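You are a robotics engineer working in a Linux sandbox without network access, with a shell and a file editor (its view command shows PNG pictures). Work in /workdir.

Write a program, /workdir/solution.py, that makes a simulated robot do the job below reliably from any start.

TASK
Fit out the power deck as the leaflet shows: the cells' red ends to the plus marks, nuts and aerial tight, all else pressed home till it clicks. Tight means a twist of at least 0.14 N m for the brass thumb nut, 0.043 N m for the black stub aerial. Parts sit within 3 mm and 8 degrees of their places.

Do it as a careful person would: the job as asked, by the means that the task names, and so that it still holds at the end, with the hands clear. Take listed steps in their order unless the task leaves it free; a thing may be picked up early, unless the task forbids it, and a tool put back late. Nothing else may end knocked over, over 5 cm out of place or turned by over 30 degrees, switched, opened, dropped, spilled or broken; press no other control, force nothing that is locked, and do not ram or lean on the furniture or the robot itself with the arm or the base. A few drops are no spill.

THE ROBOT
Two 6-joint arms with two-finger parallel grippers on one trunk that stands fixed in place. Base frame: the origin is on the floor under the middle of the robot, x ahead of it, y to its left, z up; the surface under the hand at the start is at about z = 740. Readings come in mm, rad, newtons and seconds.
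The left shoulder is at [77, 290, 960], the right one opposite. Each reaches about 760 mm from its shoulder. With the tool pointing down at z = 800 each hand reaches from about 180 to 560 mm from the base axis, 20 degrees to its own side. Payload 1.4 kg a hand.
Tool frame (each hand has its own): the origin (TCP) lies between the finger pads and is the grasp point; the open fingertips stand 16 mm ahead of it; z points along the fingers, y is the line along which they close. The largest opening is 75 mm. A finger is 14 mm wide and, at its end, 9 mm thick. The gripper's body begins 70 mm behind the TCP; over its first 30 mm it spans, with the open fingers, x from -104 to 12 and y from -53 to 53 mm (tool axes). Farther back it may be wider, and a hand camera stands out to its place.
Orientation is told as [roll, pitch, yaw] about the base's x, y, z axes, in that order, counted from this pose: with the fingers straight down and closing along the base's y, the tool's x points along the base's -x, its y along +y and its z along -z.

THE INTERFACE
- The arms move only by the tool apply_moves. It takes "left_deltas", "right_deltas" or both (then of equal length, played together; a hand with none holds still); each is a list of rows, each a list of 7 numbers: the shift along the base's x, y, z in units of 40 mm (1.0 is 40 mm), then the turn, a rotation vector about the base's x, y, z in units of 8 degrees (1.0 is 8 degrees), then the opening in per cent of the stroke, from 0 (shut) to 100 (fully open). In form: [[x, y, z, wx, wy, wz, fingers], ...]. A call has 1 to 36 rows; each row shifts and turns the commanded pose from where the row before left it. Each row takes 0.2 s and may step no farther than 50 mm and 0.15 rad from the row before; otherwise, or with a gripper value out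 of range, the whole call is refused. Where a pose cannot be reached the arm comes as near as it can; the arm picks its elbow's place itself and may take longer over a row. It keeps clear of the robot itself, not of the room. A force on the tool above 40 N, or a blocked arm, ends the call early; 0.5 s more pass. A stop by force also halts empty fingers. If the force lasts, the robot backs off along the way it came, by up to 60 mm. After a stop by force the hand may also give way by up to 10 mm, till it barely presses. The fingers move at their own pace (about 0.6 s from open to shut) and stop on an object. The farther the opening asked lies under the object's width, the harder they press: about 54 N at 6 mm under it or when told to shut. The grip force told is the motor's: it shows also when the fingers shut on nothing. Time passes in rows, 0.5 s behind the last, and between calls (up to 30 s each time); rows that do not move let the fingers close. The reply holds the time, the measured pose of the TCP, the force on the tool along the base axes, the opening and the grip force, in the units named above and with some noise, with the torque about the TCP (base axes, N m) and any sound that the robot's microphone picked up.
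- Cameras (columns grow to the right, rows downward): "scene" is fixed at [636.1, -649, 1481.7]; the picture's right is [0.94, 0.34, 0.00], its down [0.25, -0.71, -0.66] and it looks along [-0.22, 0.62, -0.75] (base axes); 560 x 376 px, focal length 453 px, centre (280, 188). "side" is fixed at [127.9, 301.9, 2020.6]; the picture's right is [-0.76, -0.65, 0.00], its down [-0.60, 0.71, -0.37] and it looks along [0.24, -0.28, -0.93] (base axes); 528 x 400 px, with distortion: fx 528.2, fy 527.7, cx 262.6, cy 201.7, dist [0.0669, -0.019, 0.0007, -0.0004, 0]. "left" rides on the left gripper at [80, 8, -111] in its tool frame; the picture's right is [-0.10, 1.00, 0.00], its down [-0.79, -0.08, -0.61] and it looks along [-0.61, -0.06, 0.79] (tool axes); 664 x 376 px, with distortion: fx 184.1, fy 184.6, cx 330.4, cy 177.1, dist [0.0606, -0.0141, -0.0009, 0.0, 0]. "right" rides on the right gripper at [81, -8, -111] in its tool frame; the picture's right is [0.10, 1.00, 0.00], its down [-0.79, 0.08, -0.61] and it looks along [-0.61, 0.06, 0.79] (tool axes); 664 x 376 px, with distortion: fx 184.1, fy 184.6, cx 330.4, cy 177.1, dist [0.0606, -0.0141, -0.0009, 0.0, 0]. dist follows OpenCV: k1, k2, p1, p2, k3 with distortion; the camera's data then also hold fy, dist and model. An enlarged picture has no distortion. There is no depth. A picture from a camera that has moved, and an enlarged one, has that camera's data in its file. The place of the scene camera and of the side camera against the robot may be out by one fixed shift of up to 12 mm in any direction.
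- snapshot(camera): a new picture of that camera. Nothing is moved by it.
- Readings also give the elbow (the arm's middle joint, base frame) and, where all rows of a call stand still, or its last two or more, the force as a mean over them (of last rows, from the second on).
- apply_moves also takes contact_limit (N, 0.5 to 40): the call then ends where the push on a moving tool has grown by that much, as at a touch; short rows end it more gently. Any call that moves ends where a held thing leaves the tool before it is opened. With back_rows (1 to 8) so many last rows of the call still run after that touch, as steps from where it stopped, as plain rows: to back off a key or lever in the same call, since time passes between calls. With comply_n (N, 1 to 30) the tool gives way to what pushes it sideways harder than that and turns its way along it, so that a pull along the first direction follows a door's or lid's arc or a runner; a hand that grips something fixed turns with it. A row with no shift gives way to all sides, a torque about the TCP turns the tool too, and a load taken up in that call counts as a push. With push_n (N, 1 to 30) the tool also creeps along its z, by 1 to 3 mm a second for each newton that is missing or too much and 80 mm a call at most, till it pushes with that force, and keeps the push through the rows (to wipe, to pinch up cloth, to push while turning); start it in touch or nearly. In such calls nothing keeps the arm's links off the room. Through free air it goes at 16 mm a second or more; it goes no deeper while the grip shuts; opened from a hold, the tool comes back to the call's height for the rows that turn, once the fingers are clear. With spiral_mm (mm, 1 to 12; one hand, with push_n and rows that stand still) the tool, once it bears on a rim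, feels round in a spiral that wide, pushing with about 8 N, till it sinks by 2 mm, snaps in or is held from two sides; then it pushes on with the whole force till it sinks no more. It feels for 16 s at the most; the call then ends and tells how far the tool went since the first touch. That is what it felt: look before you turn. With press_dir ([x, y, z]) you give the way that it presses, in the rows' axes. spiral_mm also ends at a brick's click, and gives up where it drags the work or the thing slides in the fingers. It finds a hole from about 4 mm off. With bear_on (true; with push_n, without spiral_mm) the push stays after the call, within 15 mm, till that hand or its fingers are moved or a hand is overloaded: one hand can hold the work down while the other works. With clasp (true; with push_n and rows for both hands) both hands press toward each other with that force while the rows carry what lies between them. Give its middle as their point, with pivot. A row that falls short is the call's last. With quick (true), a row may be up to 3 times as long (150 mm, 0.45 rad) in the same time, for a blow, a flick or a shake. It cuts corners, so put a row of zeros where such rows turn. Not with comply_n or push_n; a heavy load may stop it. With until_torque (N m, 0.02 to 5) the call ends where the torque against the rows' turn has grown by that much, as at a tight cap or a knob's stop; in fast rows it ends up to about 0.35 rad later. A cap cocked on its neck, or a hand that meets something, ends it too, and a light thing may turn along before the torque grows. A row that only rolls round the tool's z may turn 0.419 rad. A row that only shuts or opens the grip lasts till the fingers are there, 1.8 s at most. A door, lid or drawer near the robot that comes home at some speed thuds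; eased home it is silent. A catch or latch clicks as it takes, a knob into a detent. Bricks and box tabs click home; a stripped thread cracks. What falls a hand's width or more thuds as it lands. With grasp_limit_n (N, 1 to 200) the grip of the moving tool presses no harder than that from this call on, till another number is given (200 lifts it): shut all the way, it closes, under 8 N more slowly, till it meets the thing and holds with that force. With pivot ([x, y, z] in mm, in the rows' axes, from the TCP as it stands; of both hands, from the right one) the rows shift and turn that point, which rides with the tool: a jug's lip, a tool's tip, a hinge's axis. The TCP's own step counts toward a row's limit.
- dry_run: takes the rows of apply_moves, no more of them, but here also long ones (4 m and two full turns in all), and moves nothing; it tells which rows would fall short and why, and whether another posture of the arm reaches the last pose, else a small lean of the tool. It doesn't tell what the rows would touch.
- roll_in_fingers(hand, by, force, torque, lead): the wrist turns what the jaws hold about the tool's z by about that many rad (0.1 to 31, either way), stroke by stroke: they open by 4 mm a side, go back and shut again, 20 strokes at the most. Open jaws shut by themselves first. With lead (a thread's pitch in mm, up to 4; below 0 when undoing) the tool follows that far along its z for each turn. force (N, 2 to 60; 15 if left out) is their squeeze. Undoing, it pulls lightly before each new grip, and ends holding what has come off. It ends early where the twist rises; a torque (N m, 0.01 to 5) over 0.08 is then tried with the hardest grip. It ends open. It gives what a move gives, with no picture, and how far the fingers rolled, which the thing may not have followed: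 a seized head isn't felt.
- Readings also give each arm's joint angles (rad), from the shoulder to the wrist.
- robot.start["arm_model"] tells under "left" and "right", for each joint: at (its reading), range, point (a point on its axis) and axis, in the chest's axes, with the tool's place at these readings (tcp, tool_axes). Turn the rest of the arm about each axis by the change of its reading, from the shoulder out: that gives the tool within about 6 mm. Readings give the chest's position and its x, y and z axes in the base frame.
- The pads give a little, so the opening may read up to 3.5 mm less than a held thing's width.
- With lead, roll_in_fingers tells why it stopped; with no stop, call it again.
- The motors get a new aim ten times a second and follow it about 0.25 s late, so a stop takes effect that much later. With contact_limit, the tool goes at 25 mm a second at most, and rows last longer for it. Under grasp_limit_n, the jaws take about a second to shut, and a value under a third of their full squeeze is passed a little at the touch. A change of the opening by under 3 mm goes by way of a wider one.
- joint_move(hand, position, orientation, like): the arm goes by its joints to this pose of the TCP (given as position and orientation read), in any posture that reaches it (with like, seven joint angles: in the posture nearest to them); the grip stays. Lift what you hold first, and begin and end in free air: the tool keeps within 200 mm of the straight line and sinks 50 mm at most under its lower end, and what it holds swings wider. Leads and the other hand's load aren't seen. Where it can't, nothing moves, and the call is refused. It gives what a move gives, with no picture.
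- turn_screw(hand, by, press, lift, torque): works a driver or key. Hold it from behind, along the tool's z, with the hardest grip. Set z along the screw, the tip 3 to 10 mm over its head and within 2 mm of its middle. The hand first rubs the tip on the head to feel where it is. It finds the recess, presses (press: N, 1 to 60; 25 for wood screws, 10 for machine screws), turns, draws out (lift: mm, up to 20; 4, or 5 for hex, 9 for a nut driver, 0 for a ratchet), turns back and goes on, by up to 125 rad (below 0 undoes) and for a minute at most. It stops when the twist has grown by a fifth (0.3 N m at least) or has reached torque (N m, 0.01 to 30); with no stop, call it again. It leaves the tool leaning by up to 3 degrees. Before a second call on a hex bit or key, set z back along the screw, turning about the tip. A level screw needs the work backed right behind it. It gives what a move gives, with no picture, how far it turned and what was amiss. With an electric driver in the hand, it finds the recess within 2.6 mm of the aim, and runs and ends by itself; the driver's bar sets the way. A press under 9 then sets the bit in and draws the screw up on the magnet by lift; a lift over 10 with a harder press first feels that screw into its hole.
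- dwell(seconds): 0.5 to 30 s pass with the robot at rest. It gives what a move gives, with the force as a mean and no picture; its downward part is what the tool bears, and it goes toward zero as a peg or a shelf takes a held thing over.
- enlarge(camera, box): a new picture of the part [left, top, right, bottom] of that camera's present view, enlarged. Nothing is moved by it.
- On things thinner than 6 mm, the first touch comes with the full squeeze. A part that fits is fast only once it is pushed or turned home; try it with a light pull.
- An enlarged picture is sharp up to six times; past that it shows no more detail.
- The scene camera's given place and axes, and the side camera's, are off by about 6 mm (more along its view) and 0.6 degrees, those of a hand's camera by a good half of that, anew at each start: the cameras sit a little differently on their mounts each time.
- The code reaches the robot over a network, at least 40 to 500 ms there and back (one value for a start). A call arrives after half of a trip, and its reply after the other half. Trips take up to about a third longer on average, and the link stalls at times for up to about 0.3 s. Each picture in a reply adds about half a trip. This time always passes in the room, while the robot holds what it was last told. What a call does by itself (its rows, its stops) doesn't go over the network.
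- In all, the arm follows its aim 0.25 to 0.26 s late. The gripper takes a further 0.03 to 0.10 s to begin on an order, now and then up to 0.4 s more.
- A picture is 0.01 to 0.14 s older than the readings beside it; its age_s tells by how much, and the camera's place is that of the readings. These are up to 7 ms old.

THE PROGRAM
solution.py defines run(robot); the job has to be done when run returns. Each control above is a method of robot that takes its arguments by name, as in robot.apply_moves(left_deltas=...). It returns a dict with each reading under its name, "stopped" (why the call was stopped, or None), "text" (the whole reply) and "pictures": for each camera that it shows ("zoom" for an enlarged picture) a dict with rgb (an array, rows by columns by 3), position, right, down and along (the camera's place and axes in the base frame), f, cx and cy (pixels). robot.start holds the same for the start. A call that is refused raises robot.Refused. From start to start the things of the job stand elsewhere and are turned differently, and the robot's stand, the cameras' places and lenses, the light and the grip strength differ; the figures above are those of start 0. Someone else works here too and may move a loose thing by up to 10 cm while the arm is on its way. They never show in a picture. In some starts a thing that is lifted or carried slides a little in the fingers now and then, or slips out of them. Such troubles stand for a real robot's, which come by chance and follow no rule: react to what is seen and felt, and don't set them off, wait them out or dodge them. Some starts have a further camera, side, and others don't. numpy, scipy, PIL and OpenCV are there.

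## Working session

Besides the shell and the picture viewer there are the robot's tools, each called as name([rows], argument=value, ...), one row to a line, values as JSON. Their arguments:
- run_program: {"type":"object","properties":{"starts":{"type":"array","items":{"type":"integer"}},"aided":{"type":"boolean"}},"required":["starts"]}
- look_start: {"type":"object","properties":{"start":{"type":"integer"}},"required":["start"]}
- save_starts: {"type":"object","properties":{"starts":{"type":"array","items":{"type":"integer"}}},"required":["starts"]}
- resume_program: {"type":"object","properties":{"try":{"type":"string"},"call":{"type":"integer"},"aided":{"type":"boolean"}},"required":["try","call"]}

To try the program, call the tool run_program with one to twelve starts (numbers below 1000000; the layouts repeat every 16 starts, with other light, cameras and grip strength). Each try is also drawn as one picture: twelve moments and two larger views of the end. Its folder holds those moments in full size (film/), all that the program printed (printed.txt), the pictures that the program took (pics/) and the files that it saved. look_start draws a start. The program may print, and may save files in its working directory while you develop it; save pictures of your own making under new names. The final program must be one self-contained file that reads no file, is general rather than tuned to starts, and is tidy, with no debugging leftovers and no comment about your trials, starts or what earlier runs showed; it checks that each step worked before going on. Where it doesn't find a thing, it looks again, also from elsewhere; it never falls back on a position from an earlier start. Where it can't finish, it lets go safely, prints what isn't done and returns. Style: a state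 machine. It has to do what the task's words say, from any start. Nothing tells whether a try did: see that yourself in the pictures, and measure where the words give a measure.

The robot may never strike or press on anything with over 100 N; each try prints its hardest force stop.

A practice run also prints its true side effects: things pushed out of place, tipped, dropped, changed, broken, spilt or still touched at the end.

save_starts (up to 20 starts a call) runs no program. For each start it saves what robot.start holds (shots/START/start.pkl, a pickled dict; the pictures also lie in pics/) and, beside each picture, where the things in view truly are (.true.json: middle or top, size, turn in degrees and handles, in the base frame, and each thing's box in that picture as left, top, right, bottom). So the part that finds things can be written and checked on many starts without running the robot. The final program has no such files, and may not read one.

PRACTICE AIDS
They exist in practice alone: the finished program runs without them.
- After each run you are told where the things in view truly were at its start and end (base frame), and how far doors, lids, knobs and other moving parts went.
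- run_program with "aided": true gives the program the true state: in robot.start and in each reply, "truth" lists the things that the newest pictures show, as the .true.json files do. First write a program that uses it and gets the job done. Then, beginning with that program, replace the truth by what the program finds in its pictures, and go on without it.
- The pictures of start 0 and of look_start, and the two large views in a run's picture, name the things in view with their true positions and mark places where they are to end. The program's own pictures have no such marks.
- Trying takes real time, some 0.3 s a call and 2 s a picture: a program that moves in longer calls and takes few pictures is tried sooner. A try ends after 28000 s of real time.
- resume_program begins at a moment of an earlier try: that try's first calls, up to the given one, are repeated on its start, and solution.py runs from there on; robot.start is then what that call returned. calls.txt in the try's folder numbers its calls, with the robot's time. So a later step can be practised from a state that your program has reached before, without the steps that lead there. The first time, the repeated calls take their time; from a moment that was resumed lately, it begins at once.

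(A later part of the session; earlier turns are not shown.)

View /workdir/pics/m.png

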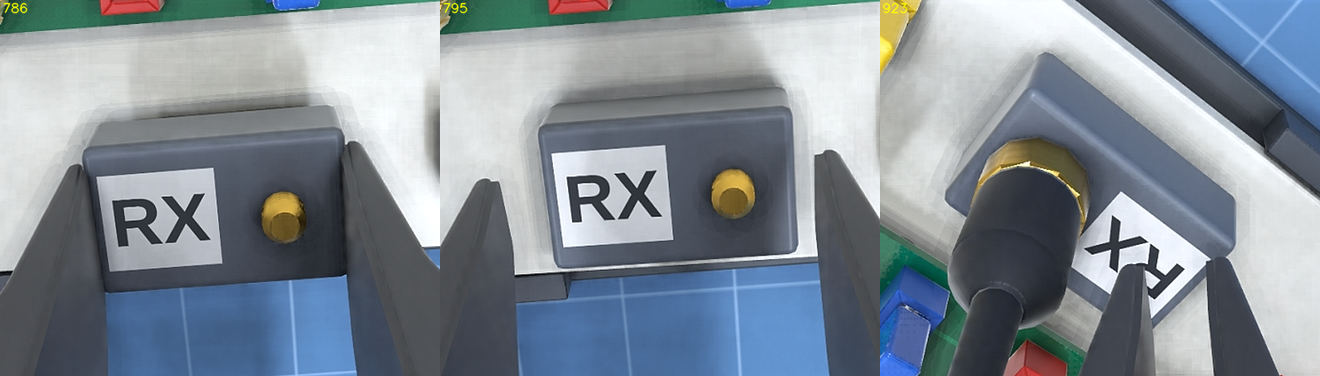

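```bash
cd /workdir; ls; wc -l src/*; cat dev/mk.sh; cat src/k_job.py
```

```text
__pycache__
dev
mont.py
old
pics
runs
shots
solution.py
src
start0
t1.py
   129 src/a_geom.py
    74 src/b_kin.py
   148 src/c_shapes.py
   343 src/d_vision.py
   244 src/e_kit.py
   328 src/f_arm.py
   164 src/g_find.py
   144 src/h_bench.py
    82 src/i_move.py
   273 src/j_plan.py
   700 src/k_job.py
  2629 total
#!/bin/bash
# mk.sh [dev files...] : build solution.py from src (+ dev wrappers)
cd /workdir; cat src/[a-z]_*.py > solution.py; if [ $# -gt 0 ]; then cat dev/log.py "$@" >> solution.py; fi; python3 -m py_compile solution.py && wc -l solution.py


# ---------------------------------------------------------------------------
# The job, as a state machine: each state is a method that returns the next
# ---------------------------------------------------------------------------

TIME_LIMIT = 6000
MOST_TRIES, MOST_TROUBLES = 14, 60
PIVOT_GRIP, STROKE_GRIP = 2.5, 30


class Progress:
    """How far the work on one part has come, and what has been tried."""

    def __init__(self, seats, clicks):
        self.kind, self.seats, self.clicks_before = seats[0].kind, seats, clicks
        self.mishaps, self.misses, self.probe = [], [], np.zeros(2)
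        self.tries = self.stagings = self.searches = self.pushes = 0
        self.slant = self.rise = 0.0
        self.placed = self.tight = False


def next_probe(misses, sight):
    """The likeliest place for a part's guides, given where they were not. Pictures are least sure along their sight."""
    grid = np.moveaxis(np.mgrid[-12:13, -12:13] / 4, 0, -1)
    along, across = grid @ unit(sight[:2]), grid @ unit([-sight[1], sight[0]])
    belief = np.exp(-np.hypot(along, across / 0.65))
    for miss in misses:
        belief *= 1 - 0.9 * np.exp(-((grid - miss) ** 2).sum(2) ** 2)
    return grid[np.unravel_index(ndimage.gaussian_filter(belief, 2.0).argmax(), belief.shape)]


class Job:

    def __init__(self, robot):
        self.ear = Ear()
        self.hands = [Hand(robot, side, self.ear) for side in ('left', 'right')]
        self.postures = [(kind, kind.usual) for kind in (*KINDS, STAND)]
        self.bench = self.part = self.thing = self.move = self.focus = self.sought = self.failure = None
        self.troubles, self.suspects = 0, []

    # ----- what several states need -----

    @property
    def able_hands(self):
        return [hand for hand in self.hands if hand.deck_sightings > 2]

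    @property
    def empty_seats(self):
        return [seat for seat in SEATS if not self.bench or seat not in self.bench.fitted]

    @property
    def clicked(self):
        """Whether the present part has clicked, with no pop since."""
        return self.ear.last_click > self.part.clicks_before

    def planner(self, thing, least_room=0.3):
        return Planner(self.bench, self.able_hands, thing, self.part.seats, self.part.mishaps, least_room)

    def travel(self, hand, target):
        """Bring a hand to a pose by a safe way, once the other is out of the way."""
        for other in self.hands:
            if other is not hand and norm(other.tool[:3, 3] - other.home[:3, 3]) > 40:
                other.swing(*route(other, self.bench.obstacles(), other.home))
        try:
            hand.swing(*route(hand, self.bench.obstacles(), target))
        except Trouble:
            hand.model.barred += [] if hand.held else [target]
            raise

    def look_at(self, point, slant=0.0):
        """Observe the bench round a point with the hand that sees it best, if there is a place to look from."""
        obstacles = self.bench.obstacles()
        options = [(*viewpoint(hand, obstacles, point, slant), hand) for hand in self.able_hands]
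        _, tool, hand = min(options, key=lambda option: option[0] + 60 * (norm(option[2].tool - option[2].home) < 40))
        if tool is not None:
            hand.opening = 12
            self.travel(hand, tool)
            self.bench.observe(hand, point, [(kind, posture) for kind, posture in self.postures if self.bench.loose_count(kind)])

    def widen_search(self, kind):
        """From now on look for parts of this kind however they may lie."""
        self.postures += [(kind, posture) for posture in kind.postures if (kind, posture) not in self.postures]

    def spot_deck(self, hand):
        """Search what a hand's camera shows for the deck; its pose, or None."""
        picture, rough = hand.look(apply(hand.tool, [-45, 0, 220]), 950), []
        cues = Cues(picture, 3, 10, picture.covered(hand.blockers()))
        for pixel in np.mgrid[30:picture.size[0]:60, 30:picture.size[1]:60].reshape(2, -1).T:
            place = ground(picture, hand.camera, pixel)
            if place[0] > 200 and min(norm((place - other.kinematics.foot)[:2]) for other in self.hands) < 540:
                rough.append(DECK.usual.match(cues, hand.camera, pixel))
        for score, where in sorted(rough, key=lambda match: -match[0])[:2]:
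            if score:
                picture = hand.look(where[:3, 3], 500)
                guesses = [inv(hand.camera) @ where @ pose(turn=rot_z(flip)) for flip in (0, math.pi)]
                fits = [locate(picture, DECK.shape, guess, np.linalg.inv(spread(guess, 15, [3, 3, 5])), hand.blockers())
                        for guess in guesses]
                worse, fit = sorted(fits, key=lambda fit: fit.score)
                log('deck', hand.side, worse.score, fit.score, fit.count)  # dev
                if fit.score > max(0.62, worse.score + 0.08) and fit.count > 300:
                    deck = level(hand.camera @ fit.pose, DECK_Z)
                    hand.model.learn(hand.q, hand.sense, deck, fit.pose, fit.doubt(0.25, 0.08))
                    return deck
        return None

    def measure_held(self, doubt, toward=(0, 0, 0), guesses=()):
        """Measure the held part between the fingers, near one of some guesses, and the hand against the deck."""
        hand, load = self.move.hand, self.move.hand.held
        view = self.bench.view(hand, apply(hand.tool, load.middle) + toward, 75 + 1.2 * load.kind.radius, deck_hides=False)
        tool, fuse = hand.tool, load.kind in FUSES

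        def match_at(where, doubt):
            lever = motion_at((tool @ where)[:3, 3] - apply(tool, [0, 0, 10]))
            turn = 2 if fuse else (3 if load.kind.fold else 1.2) * doubt
            covariance = np.linalg.inv(spread(tool, [doubt, 0.4, doubt], [1, turn, 1]))
            return Match(view, Thing(load.kind, tool @ where, lever @ covariance @ lever.T), search=True)

        # A fuse's top face fits at any slant, so its slants are tried one by one and weighed by how many edges they explain.
        slants = [load.pose @ turned_about(load.kind.middle, rot_y(slant * DEG)) for slant in range(-30, 31, 6) if fuse]
        for doubt, guesses in ((doubt, guesses), (6, slants)):
            match = max((match_at(guess, doubt) for guess in guesses or [load.pose]), key=lambda match: match.fit.support)
            log('held', match.agreement, match.fit.score, difference(load.pose, inv(tool) @ match.thing.pose) / [1, 1, 1, DEG, DEG, DEG], hand.gap, load.gauged)  # dev
            if match.agreement > 0.4:
                load.update(inv(tool) @ match.thing.pose, hand.model.mount)
                break

    def has_slid(self):
        slid = untwist(self.move.hand.held.pose @ self.move.grasp.held)
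        return norm(slid[:3]) > 4 or norm(slid[3:]) > 6 * DEG

    def offset(self):
        """How far the held part is from its goal."""
        return difference(self.move.goal, self.move.hand.tool @ self.move.hand.held.pose)

    def tool_for(self, shift):
        """The tool's pose that holds the part at its goal, shifted by so much."""
        return shifted(self.move.goal, shift) @ inv(self.move.hand.held.pose)

    def gauge_at(self, height):
        """Take in that the held part touches something at this height above its goal."""
        hand = self.move.hand
        log('  gauge', self.offset()[:3] @ self.bench.deck[:3, :3], height, hand.force)  # dev
        hand.held.pose = inv(hand.tool) @ at_height(hand.tool @ hand.held.pose, hand.camera, self.move.goal[2, 3] + height)
        hand.held.gauged = True

    def let_go(self, thing, extra=0.0):
        """Take the load off, open the fingers till they are free, and lift them clear of a thing."""
        hand = self.move.hand
        hand.line(hand.tool)
        width, hand.held = hand.held.width if hand.held else hand.gap, None
        hand.grip(width + 2 * RELEASE_PLAY + extra)
        for _ in range(3):
            if hand.squeeze > 1.5 and hand.gap > hand.opening - 1:
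                log('  wedged', hand.gap, hand.opening, hand.squeeze)  # dev
                hand.grip(hand.gap + 4)
        top = apply(thing.pose, thing.kind.shape.corners)[:, 2].max()
        hand.shift([0, 0, max(15, top + 10 - apply(hand.tool, [0, 0, 16])[2])], pace=8)

    # ----- states that get to know the bench -----

    def find_deck(self):
        for azimuth in (None, 0.6, 0.0, -0.6, 1.0):
            for hand in sorted(self.hands, key=lambda hand: abs(hand.tool[1, 3])):
                if azimuth is not None:
                    facing = pose(hand.kinematics.foot, rot_z(-azimuth * np.sign(hand.kinematics.foot[1])))
                    hand.swing(facing @ pose([290, 0, 990], TOOL_DOWN))
                deck = self.spot_deck(hand)
                if deck is not None:
                    self.bench = Bench(deck)
                    return self.calibrate
                if azimuth is not None:
                    hand.swing(hand.home)
        return self.give_up('the deck was not found')

    def calibrate(self):
        """Let each arm learn its errors from pictures of its own fingers and of the deck."""
        bench = self.bench
        for hand in (hand for hand in self.hands if hand.deck_sightings < 8):
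            for opening in (46, 26):
                hand.grip(opening)
                hand.sight(hand.look(apply(hand.tool, [0, 0, 10]), 80), fingertips(hand.gap), np.eye(4), on_tool=True)
            poses = calibration_poses(hand, bench)
            for _ in range(14):
                poses = [tool for tool in poses if hand.model.margin(tool) > 0.1]
                if not poses or hand.deck_sightings >= 8:
                    break
                gains = [information_gain(hand, bench.deck, tool) - 0.002 * norm((tool - hand.tool)[:3, 3]) for tool in poses]
                self.travel(hand, poses.pop(int(np.argmax(gains))))
                picture = hand.look(bench.deck[:3, 3], 340)
                if hand.sight(picture, bench.assembly, bench.deck, hand.blockers()):
                    hand.balance = hand.balance * white_balance(picture, DECK.shape, inv(hand.camera) @ bench.deck) ** 0.6
            log('errors', hand.side, len(poses), hand.balance, hand.model.errors / np.where(hand.model.SPREAD > 1, 1, DEG))  # dev
        if not self.able_hands:
            return self.give_up('the cameras could not be set by the deck')
        self.focus, self.sought = bench.deck[:3, 3], {kind: bench.loose_count(kind) for kind in KINDS}
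        return self.survey

    def survey(self):
        """Look over the bench, outward from the focus, till what is sought is found."""
        bench = self.bench
        missing = [kind for kind in self.sought if sum(t.quality > SURE for t in bench.loose(kind)) < self.sought[kind]]
        if not missing or self.failure:
            return self.choose
        for thing in (t for kind in missing for t in bench.loose(kind) if t.quality <= SURE and not t.examined):
            thing.examined = True
            self.look_at(thing.middle)
            return self.survey
        distance = np.linalg.norm(bench.places - bench.deck[:3, 3], axis=2)
        reach = np.min([np.linalg.norm((bench.places - hand.kinematics.foot)[..., :2], axis=2) for hand in self.hands], 0)
        wanted = ndimage.binary_opening(~bench.seen & (distance < 500) & (reach < 680) & (bench.places[..., 0] > 180), np.ones((3, 3)))
        if not wanted.any():
            return self.choose
        worth = wanted * np.exp(-np.linalg.norm(bench.places - self.focus, axis=2) / 120)
        worth = ndimage.gaussian_filter(worth, (16, 8), mode='constant')
        best = np.unravel_index(worth.argmax(), worth.shape)
        self.look_at(bench.places[best], self.part.slant if self.part else 0.0)
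        if (bench.seen & wanted).sum() < 100:
            bench.seen[max(best[0] - 25, 0):best[0] + 26, max(best[1] - 15, 0):best[1] + 16] = True
        return self.survey

    def search(self):
        """Start a new survey for a part that is not where it was thought to be, each time from another side."""
        part = self.part
        part.searches += 1
        if part.searches > 5:
            return self.give_up(f'the {part.kind.name} was not found')
        self.widen_search(part.kind)
        self.sought, part.slant = {part.kind: 1}, (0.0, 0.6, -0.6)[(part.searches - 1) % 3]
        self.bench.seen[:] = False
        return self.survey

    # ----- states that fetch a part -----

    def choose(self):
        """Take the leaflet's next part, and have a fresh look at where it lies."""
        self.move, seats = None, self.empty_seats
        if not seats or self.failure:
            return self.finish
        if max(hand.time for hand in self.hands) > TIME_LIMIT:
            return self.give_up('the time is up')
        part = self.part = self.part or Progress([seat for seat in seats if seat.kind is seats[0].kind], self.ear.clicks)
        things = self.bench.loose(part.kind)
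        if not things:
            return self.search
        self.focus = things[0].middle
        self.look_at(self.focus, part.slant)
        things = [thing for thing in self.bench.loose(part.kind) if thing.quality > (SURE if part.searches < 2 else 0.4)]
        if not things:
            return self.search
        self.thing = min(things, key=lambda thing: norm(thing.middle - self.focus))
        self.thing.pose = self.thing.settled().pose
        return self.plan

    def plan(self):
        part = self.part
        part.tries += 1
        if part.tries > MOST_TRIES:
            return self.give_up(f'the {part.kind.name} would not go in')
        for least_room in (0.3, -1.5, -6):
            planner = self.planner(self.thing, least_room)
            self.move = planner.first_move(planner.picks(), 2.0 * part.stagings)
            if self.move:
                m = self.move; log('plan', part.kind.name, m.hand.side, 'tilt', m.grasp.tilt / DEG, 'cost', m.cost, 'seat', m.seat and m.seat.pose[:3, 3], 'width', m.grasp.width, untwist(inv(m.grasp.tool))[:3], least_room)  # dev
                return self.approach
        log('no plan', part.kind.name, untwist(self.thing.pose))  # dev
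        part.tries += 2
        part.slant = 0.6 if part.slant <= 0 else -0.6
        return self.choose

    def approach(self):
        """Bring the open fingers near the part and measure it from there."""
        bench, move, hand, thing = self.bench, self.move, self.move.hand, self.thing
< truncated lines 302-430 >
... beside the stud, to learn how far the part stands out of the fingers."""
        hand, part = self.move.hand, self.part
        beside = self.bench.beside(self.move.seat)
        self.measure_held(2, 8 * DOWN)
        if self.has_slid():
            return self.replan
        hand.settle(self.tool_for(beside + [0, 0, part.kind.entry + 3]), within=1.0)
        hand.advance(self.tool_for(beside + 7 * DOWN), step=2.5)
        hand.bear(4.5)
        self.measure_held(1, 5 * DOWN)
        if hand.force[2] > 2.5 and abs(self.offset()[2]) < 5.5:
            self.gauge_at(0)
        hand.line(self.tool_for(beside + [0, 0, part.kind.entry + 5]))
        if hand.held.gauged:
            hand.settle(self.tool_for([0, 0, part.kind.entry + 5]), within=1.0)
        return self.align

    def align(self):
        """Bring the part squarely over its seat, by what the camera shows of both."""
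        hand, kind = self.move.hand, self.part.kind
        above = [*self.part.probe, kind.entry + 5]
        for doubt in (2, 1, 1):
            self.measure_held(doubt, 8 * DOWN)
            if self.has_slid() or (kind.thread and not hand.held.gauged):
                return self.replan
            miss = self.offset() - [*above, 0, 0, 0]
            log('align', miss / [1, 1, 1, DEG, DEG, DEG], self.part.probe)  # dev
            if norm(miss[:2]) < 1.0 and abs(miss[2]) < 3 and norm(miss[3:]) < min(2 * DEG, 0.6 / kind.radius):
                break
            hand.settle(self.tool_for(above), within=0.8)
        return self.insert

    def insert(self):
        """Lower the part into its guides."""
        hand, kind = self.move.hand, self.part.kind
        if kind.thread:
            hand.grip(0, squeeze=kind.thread.starting_grip)
        hand.advance(self.tool_for([*self.part.probe, -2]), step=2.5)
        if kind.thread:
            hand.bear(4.5)
        elif self.offset()[2] > kind.caught and not self.clicked:
            hand.press(8)
        log('  at', self.offset()[:3] @ self.bench.deck[:3, :3], self.offset()[3:] @ self.bench.deck[:3, :3] / DEG, 'F', hand.force, 'lag', hand.lag[:3])  # dev
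        if self.offset()[2] > kind.caught and not self.clicked:
            return self.feel
        self.part.placed = True
        hand.shift(-0.7 * hand.lag[:3] * [1, 1, 0])
        return self.start_thread if kind.thread else self.press

    def feel(self):
        """The part has landed on the rim of its guides: note where, lift it, and choose where to try next."""
        move, hand, part, kind = self.move, self.move.hand, self.part, self.part.kind
        self.measure_held(1, 5 * DOWN)
        if abs(self.offset()[2] - kind.entry) < 2 and not hand.held.gauged:
            self.gauge_at(kind.entry)
        part.misses.append(self.offset()[:2])
        pops, touch = self.ear.pops, hand.tool
        if kind.thread:
            hand.line(shifted(touch, [0, 0, 4]))
            if self.ear.pops > pops or self.bench.raised(hand, move.goal[:3, 3]) > 1.8:
                log('  caught after all')  # dev
                part.placed = True
                hand.line(touch)
                return self.start_thread
        hand.line(shifted(touch, [0, 0, max(5, kind.entry + 5 - difference(move.goal, touch @ hand.held.pose)[2])]))
        if len(part.misses) > 7:
            part.tries += 2
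            part.mishaps.append((hand, touch))
            hand.held.gauged = False
            return self.replan
        part.probe = next_probe(part.misses, move.goal[:3, 3] - hand.camera[:3, 3])
        hand.settle(self.tool_for([*part.probe, kind.entry + 5]), within=0.8)
        return self.align

    def press(self):
        """Push the part home, still holding it."""
        hand = self.move.hand
        if self.part.kind.clicks and not self.clicked:
            hand.press(20)
        if hand.force[2] < 5:
            hand.bear(7)
        log('  pressed', self.clicked, self.offset()[2], hand.force)  # dev
        return self.release

    def release(self):
        self.let_go(Thing(self.part.kind, self.move.goal), 2 * bool(self.part.kind.thread))
        return self.inspect

    def inspect(self):
        """Look at the part on its seat, and go on by what shows."""
        bench, move, part, kind = self.bench, self.move, self.part, self.part.kind
        view = bench.view(move.hand, apply(move.goal, kind.middle), 75 + 1.2 * kind.radius, deck_hides=False)
        covariance = np.linalg.inv(spread(np.eye(4), [0.5, 0.5, 2], 2))
        match = max((Match(view, Thing(kind, shifted(move.goal, [0, 0, rise]), covariance),
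                           [(bench.assembly, inv(view.camera) @ bench.deck, -0.3)], search=True)
                     for rise in (0, 4)), key=lambda match: match.agreement)
        offset = difference(move.goal, match.thing.pose)
        log('  result', kind.name, match.agreement, offset[:3] @ bench.deck[:3, :3], offset[3:] / DEG, self.clicked or part.tight)  # dev
        there = match.agreement > 0.3 and norm(offset[:2]) < 2.5 and -3.5 < offset[2] < kind.entry + 3
        part.rise = offset[2] * there
        if kind.thread:
            home = part.tight and part.rise < 3
        elif kind.clicks:
            home = (self.clicked and part.rise < 2.5) or (there and part.pushes > 1 and part.rise < 2)
        else:
            home = there and part.rise < 2 and norm(offset[3:5]) < 1.5 * DEG
        if home:
            return self.seated
        if not there:
            return self.lost
        part.pushes += 1
        if kind.thread:
            return self.screw if part.pushes < 5 else self.give_up(f'the {kind.name} would not tighten')
        if part.pushes < 4:
            return self.push_home
        self.thing, part.placed = match.thing, False
        bench.things.append(self.thing)
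        return self.plan

    def push_home(self):
        """Press on top of the part with the shut fingers."""
        move, kind = self.move, self.part.kind
        planner = self.planner(Thing(kind, move.goal), -1.0)
        top = apply(move.goal, kind.button) + [0, 0, self.part.rise]
        tools = [pose(top, rot_z(yaw_of(move.goal) + yaw) @ rot_y(tilt) @ TOOL_DOWN) @ pose([0, 0, -16])
                 for yaw in np.arange(8) * math.pi / 4 for tilt in (0, -0.2, 0.2)]
        costs = [(planner.cost(hand, shifted(tool, 2 * DOWN), 0) + 30 * (1 + tool[2, 2]) + apart(tool, hand.tool) / 300, hand, tool)
                 for hand in self.able_hands for tool in tools]
        cost, hand, tool = min(costs, key=lambda option: option[0])
        if cost == math.inf:
            self.part.pushes += 1
            return self.inspect
        move.hand, hand.opening = hand, 8
        self.travel(hand, shifted(tool, [0, 0, 12]))
        hand.grip(0)
        hand.settle(shifted(tool, [0, 0, 4]), within=1.0)
        hand.advance(shifted(tool, 8 * DOWN))
        hand.press(30)
        log('  pushed', self.clicked, hand.force)  # dev
        hand.line(shifted(hand.tool, [0, 0, 14]))
        hand.grip(8 if self.suspects else 34)
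        return self.inspect

    def turning(self, hand, tool):
        """Poses of the tool round the seat's axis, counterclockwise, as far to both sides as the hand has room to go."""
        obstacles, shape = self.bench.obstacles(), gripper(round(self.part.kind.thread.width + 7))
        sides = []
        for sign in (-1, 1):
            tools = (turned_about(self.move.goal[:3, 3], rot_z(sign * 0.14 * k)) @ tool for k in range(sign > 0, 24))
            sides.append(list(itertools.takewhile(
                lambda other: hand.model.margin(other) > 0.12 and obstacles.clearance(shape, other)[0] > 0.3, tools)))
        return sides[0][::-1] + sides[1]

    def start_thread(self):
        """Turn the part back while bearing on it, so that the threads meet squarely, then give it a first stroke."""
        hand = self.move.hand
        start = shifted(hand.tool, [*-self.offset()[:2], -1.5])
        tools = self.turning(hand, start)
        here = min(range(len(tools)), key=lambda k: apart(tools[k], start), default=0)
        log('  span', len(tools), here)  # dev
        hand.follow([hand.joints(tool) for tool in tools[here:] + tools[::-1]])
        log('  first', self.offset()[:3], hand.force, hand.torque)  # dev
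        return self.release

    def screw(self):
        """Run the part down its thread, stroke by stroke, till it resists."""
        move, kind = self.move, self.part.kind
        grips = [pose(move.goal[:3, 3] + [0, 0, kind.floor + 17.5], rot_z(yaw) @ TOOL_DOWN) for yaw in (0, 0.8, -0.8)]
        tools, hand = max(((self.turning(hand, grip), hand) for hand in self.able_hands for grip in grips),
                          key=lambda option: min(len(option[0]), 22) + 3 * (option[1] is move.hand))
        if len(tools) < 4:
            return self.give_up(f'there is no room to turn the {kind.name}')
        move.hand, hand.opening = hand, kind.thread.width + 7
        first = min(range(len(tools)), key=lambda k: abs(k - len(tools) / 2))
        self.travel(hand, shifted(tools[first], [0, 0, max(14, kind.top - kind.floor + 10)]))
        self.bench.view(hand, move.goal[:3, 3], 110)
        hand.settle(tools[first], within=1.0)
        twists = []
        for stroke in range(math.ceil(55 / (0.14 * len(tools)))):
            if not self.wind_back(tools[1 if stroke else first:], STROKE_GRIP):
                break
            hand.follow([hand.joints(shifted(tool, 2 * DOWN)) for tool in tools[-2::-1]])
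            twists.append(hand.twist)
            idle = min(np.median(twists), 0.08)
            log('  stroke', stroke, len(tools), 'twist %.3f' % hand.twist, 'T', hand.torque, 'F', hand.force, hand.lag[:3], hand.gap)  # dev
            if hand.torque[2] > 0.14 or hand.twist > idle + 0.1:
                self.part.tight = self.tighten(tools, idle)
                if self.part.tight:
                    break
        return self.release

    def wind_back(self, tools, squeeze):
        """Open the fingers, turn them back and grip anew. Tells whether the part is between them."""
        hand, width = self.move.hand, self.part.kind.thread.width
        hand.grip(width + 7)
        hand.follow([hand.joints(tool) for tool in tools])
        hand.grip(0, squeeze=squeeze)
        return abs(hand.gap - width) < 4

    def tighten(self, tools, idle):
        """Grip the part hard and turn it on in small steps. Tells whether it took well over the twist asked for."""
        hand, thread, twists = self.move.hand, self.part.kind.thread, [0.0, 0.0]
        self.wind_back(tools[1:], thread.final_grip)
        for tool in tools[-2::-1]:
            hand.follow([hand.joints(shifted(tool, DOWN))])
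            twists.append((hand.twist - idle + hand.torque[2] - 0.04) / 2)
            log('  tighten', 'twist %.3f' % hand.twist, twists[-1], 'T', hand.torque, 'F', hand.force)  # dev
            if min(twists[-2:]) > 1.4 * thread.tight + 0.08:
                break
        return sorted(twists)[-2] > 1.15 * thread.tight + 0.04

    def seated(self):
        """Note the part as fitted. After a pop that no click has made good, its neighbours need another look."""
        bench, move, ear = self.bench, self.move, self.ear
        bench.set_fitted(move.seat, move.goal)
        if move.seat.kind in (BOARD, NUT):
            bench.measure_board(move.hand)
        clipped = [seat for seat in bench.fitted if seat.kind.clicks]
        if ear.clicks - ear.pops >= len(clipped):
            self.suspects = []
        elif ear.popped_at is not None:
            clipped.sort(key=lambda seat: norm((bench.goal(seat)[:3, 3] - ear.popped_at)[:2]))
            self.suspects = [seat for seat in clipped if seat is not move.seat][:3]
        self.part = ear.popped_at = None
        return self.review if self.suspects else self.choose

    def review(self):
        """Press a part that may have come loose once more."""
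        seat = self.suspects.pop(0)
        self.part = Progress([seat], self.ear.clicks)
        self.part.placed, self.part.pushes = True, 2
        self.move = Move(0.0, self.move.hand, goal=self.bench.deck @ self.bench.fitted[seat], seat=seat)
        self.bench.set_fitted(seat, None)
        log('review', seat.kind.name)  # dev
        return self.push_home

    # ----- states for when something has gone wrong, and the end -----

    def lost(self):
        """Search for a part that has left the hand or its seat, outward from the hand."""
        part = self.part
        part.placed, part.tight, part.tries = False, False, part.tries + 1
        self.widen_search(part.kind)
        self.focus, self.sought = np.r_[self.move.hand.tool[:2, 3], TABLE_Z], {part.kind: self.bench.loose_count(part.kind)}
        self.bench.seen[:], self.move = False, None
        return self.survey

    def recover(self, trouble):
        """Get clear after a stop or a slip, and take the work up again from how things now are."""
        self.troubles += 1
        log('TROUBLE', repr(trouble))  # dev
        if self.troubles > MOST_TROUBLES:
            return self.give_up(str(trouble)) if self.troubles < MOST_TROUBLES + 5 else None
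        if self.failure and not self.bench:
            return None
        if self.part is None or self.move is None:
            return self.find_deck if self.bench is None else self.calibrate if self.sought is None else self.survey
        hand, load = self.move.hand, self.move.hand.held
        if self.part.placed:
            return self.release
        self.part.mishaps.append((hand, hand.tool))
        if load and hand.gap < load.width - 5:
            hand.held = None
        elif not load and hand.opening < hand.gap - 1:
            hand.grip(hand.gap + 7)
        raised = lifted(hand, hand.tool, 25, 0)
        if hand.model.margin(raised) > 0:
            hand.line(raised)
        if hand.held:
            hand.grip(0)
            load.gauged = False
            self.measure_held(4)
            return self.replan
        return self.lost if load else self.choose

    def give_up(self, why):
        """Note why the job cannot be finished; the next state lets go of what is held."""
        self.failure = self.failure or why
        hand = self.move and self.move.hand
        return self.finish if not (hand and hand.held) else self.release if self.part.placed else self.replan

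    def finish(self):
        """Take the hands clear of the work."""
        for hand in self.hands if self.bench else ():
            hand.swing(*route(hand, self.bench.obstacles(), hand.home))


def run(robot):
    job = Job(robot)
    state = job.find_deck
    while state:
        try:
            state = state()
        except (Trouble, robot.Refused, ArithmeticError, ValueError) as trouble:
            state = functools.partial(job.recover, trouble)
    if job.empty_seats:
        print(f'Stopped: {job.failure}. Not fitted:', ', '.join(seat.kind.name for seat in job.empty_seats))
    else:
        print('The power deck is fitted out.')
```

```bash
cd /workdir; sed -n 298,434p src/k_job.py
```

```text
    def pick(self):
        move, hand, grasp = self.move, self.move.hand, self.move.grasp
        target = move.start @ grasp.tool
        foot = self.part.kind.lowest(move.start)
        spare = apply(target, gripper(grasp.opening).corners)[:, 2].min() - foot
        by_touch = spare < 3 and foot < TABLE_Z + 5
        hand.settle(target @ pose([0, 0, -14]), within=0.8)
        met = hand.advance(shifted(target, [0, 0, 2 * by_touch]), target[:3, 2], 4)
        if by_touch and not met:
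            met = hand.advance(shifted(target, [0, 0, -spare - 3]))
        if met:
            hand.line(shifted(hand.tool, [0, 0, 0.5]))
        miss = apply(inv(target), hand.tool[:3, 3])
        if miss[2] > -4:
            hand.grip(0)
        log('pick', 'miss', miss, 'touch', by_touch, met, 'gap', hand.gap, hand.force)  # dev
        if not grasp.width - 4.5 < hand.gap < grasp.width + 2:
            self.part.mishaps.append((hand, target))
            hand.grip(grasp.opening)
            hand.line(target @ pose([0, 0, -34]))
            return self.choose
        hand.held = Load(self.part.kind, shifted(inv(grasp.held), -miss * [1, 0, not met]), grasp.width)
        self.bench.things.remove(self.thing)
        self.part.pushes = 0
        hand.shift([0, 0, 25])
        return self.carry

    def carry(self):
        move, hand, part = self.move, self.move.hand, self.part
        if move.stroke:
            return self.pivot
        if move.seat is None:
            self.travel(hand, self.tool_for([0, 0, 18]))
            return self.put_down
        part.misses, part.probe, part.clicks_before = [], np.zeros(2), self.ear.clicks
        self.travel(hand, self.tool_for(self.bench.beside(move.seat) + [0, 0, part.kind.entry + 14]))
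        return self.gauge if part.kind.thread else self.align

    def replan(self):
        """Decide anew what to do with the part in the hand, as it now lies between the fingers."""
        hand, load, part = self.move.hand, self.move.hand.held, self.part
        planner = self.planner(Thing(load.kind, hand.tool @ load.pose), -1.8)
        picks = [Move(0.0, hand, Grasp(inv(load.pose), inv(load.pose), load.width, load.width, load.tilt, 0.0))]
        part.tries += 0.5
        move = planner.first_move(picks, 3 + 2.0 * part.stagings) if part.tries < MOST_TRIES and not self.failure else None
        move = move or planner.riddance(picks)
        if move is None:
            return self.set_down
        log('replan', 'tilt', move.grasp.tilt / DEG, 'cost', move.cost, move.seat and move.seat.pose[:3, 3], bool(move.stroke))  # dev
        self.move = move
        return self.carry

    def pivot(self):
        """Stand a fuse up between the fingers: hold it lightly and push its blades against a wall."""
        hand, load, stroke = self.move.hand, self.move.hand.held, self.move.stroke
        out, along = stroke.wall[:3, :2].T
        self.travel(hand, shifted(stroke.tools[0], 5 * out + [0, 0, 12]))
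        self.measure_held(2)
        if self.has_slid():
            return self.replan
        before = inv(load.pose)
        stroke = Stroke(stroke.wall, stroke.lean, before)
        log('pivot', 'wall', apply(inv(self.bench.deck), stroke.wall[:3, 3]), 'lean', stroke.lean / DEG, 'slant', slant_of(before) / DEG, 'by', stroke.angle / DEG, 'hinge', hinge(before), apply(load.pose, hinge(before)))  # dev
        hand.settle(shifted(stroke.tools[0], 2 * out), within=0.8)
        hand.grip(0, squeeze=PIVOT_GRIP)
        arc = np.array([tool[:3, 3] for tool in stroke.tools])
        for _ in range(24):
            here = hand.tool[:3, 3]
            short = (here - arc[-1]) @ out
            rise = np.interp(1.2 - here @ out, -arc @ out, arc[:, 2]) - here[2]
            log('   stroke', 'short', short, 'rise', rise, 'F', hand.force @ stroke.wall[:3, :3], 'lag', hand.lag[:3] @ stroke.wall[:3, :3], hand.gap, hand.squeeze)  # dev
            if short < -0.5 or hand.lag[:3] @ out < -20:
                break
            hand.shift(-out * min(2, short + 1.5) + 0.4 * along * ((arc[0] - here) @ along) + [0, 0, 0.8 * rise])
        done = np.interp(-here @ out, -arc @ out, np.linspace(0, stroke.angle, len(arc)))
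        hand.line(shifted(hand.tool, 5 * out + [0, 0, 2]))
        hand.grip(0)
        self.measure_held(1.5, guesses=[inv(pivoted(before, done + more * DEG)) for more in range(-14, 9, 4)])
        log('   now slant', slant_of(inv(load.pose)) / DEG, 'tip', load.pose[:3, 3], 'tilt', math.acos((hand.tool @ load.pose)[2, 2]) / DEG)  # dev
        return self.replan

    def put_down(self):
        """Put the part on the table, to take it up again in a better grip."""
        hand = self.move.hand
        self.measure_held(2)
        hand.line(self.tool_for([0, 0, 6]))
        return self.set_down

    def set_down(self):
        """Lower the part till it touches something, and let it go."""
        hand = self.move.hand
        thing = Thing(hand.held.kind, hand.tool @ hand.held.pose)
        hand.advance(shifted(hand.tool, [0, 0, TABLE_Z - 5 - thing.kind.lowest(thing.pose)]))
        thing.pose = hand.tool @ hand.held.pose
        log('down', thing.kind.lowest(thing.pose) - TABLE_Z)  # dev
        self.let_go(thing, 2)
        self.bench.things.append(thing)
        self.widen_search(thing.kind)
        self.part.stagings += 1
        return self.choose

    # ----- states that fit a part -----

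    def gauge(self):
        """Touch down beside the stud, to learn how far the part stands out of the fingers."""
        hand, part = self.move.hand, self.part
        beside = self.bench.beside(self.move.seat)
        self.measure_held(2, 8 * DOWN)
        if self.has_slid():
            return self.replan
        hand.settle(self.tool_for(beside + [0, 0, part.kind.entry + 3]), within=1.0)
        hand.advance(self.tool_for(beside + 7 * DOWN), step=2.5)
        hand.bear(4.5)
        self.measure_held(1, 5 * DOWN)
        if hand.force[2] > 2.5 and abs(self.offset()[2]) < 5.5:
            self.gauge_at(0)
        hand.line(self.tool_for(beside + [0, 0, part.kind.entry + 5]))
        if hand.held.gauged:
            hand.settle(self.tool_for([0, 0, part.kind.entry + 5]), within=1.0)
        return self.align

    def align(self):
        """Bring the part squarely over its seat, by what the camera shows of both."""
        hand, kind = self.move.hand, self.part.kind
        above = [*self.part.probe, kind.entry + 5]
        for doubt in (2, 1, 1):
            self.measure_held(doubt, 8 * DOWN)
            if self.has_slid() or (kind.thread and not hand.held.gauged):
                return self.replan
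            miss = self.offset() - [*above, 0, 0, 0]
            log('align', miss / [1, 1, 1, DEG, DEG, DEG], self.part.probe)  # dev
            if norm(miss[:2]) < 1.0 and abs(miss[2]) < 3 and norm(miss[3:]) < min(2 * DEG, 0.6 / kind.radius):
                break
            hand.settle(self.tool_for(above), within=0.8)
        return self.insert

    def insert(self):
```

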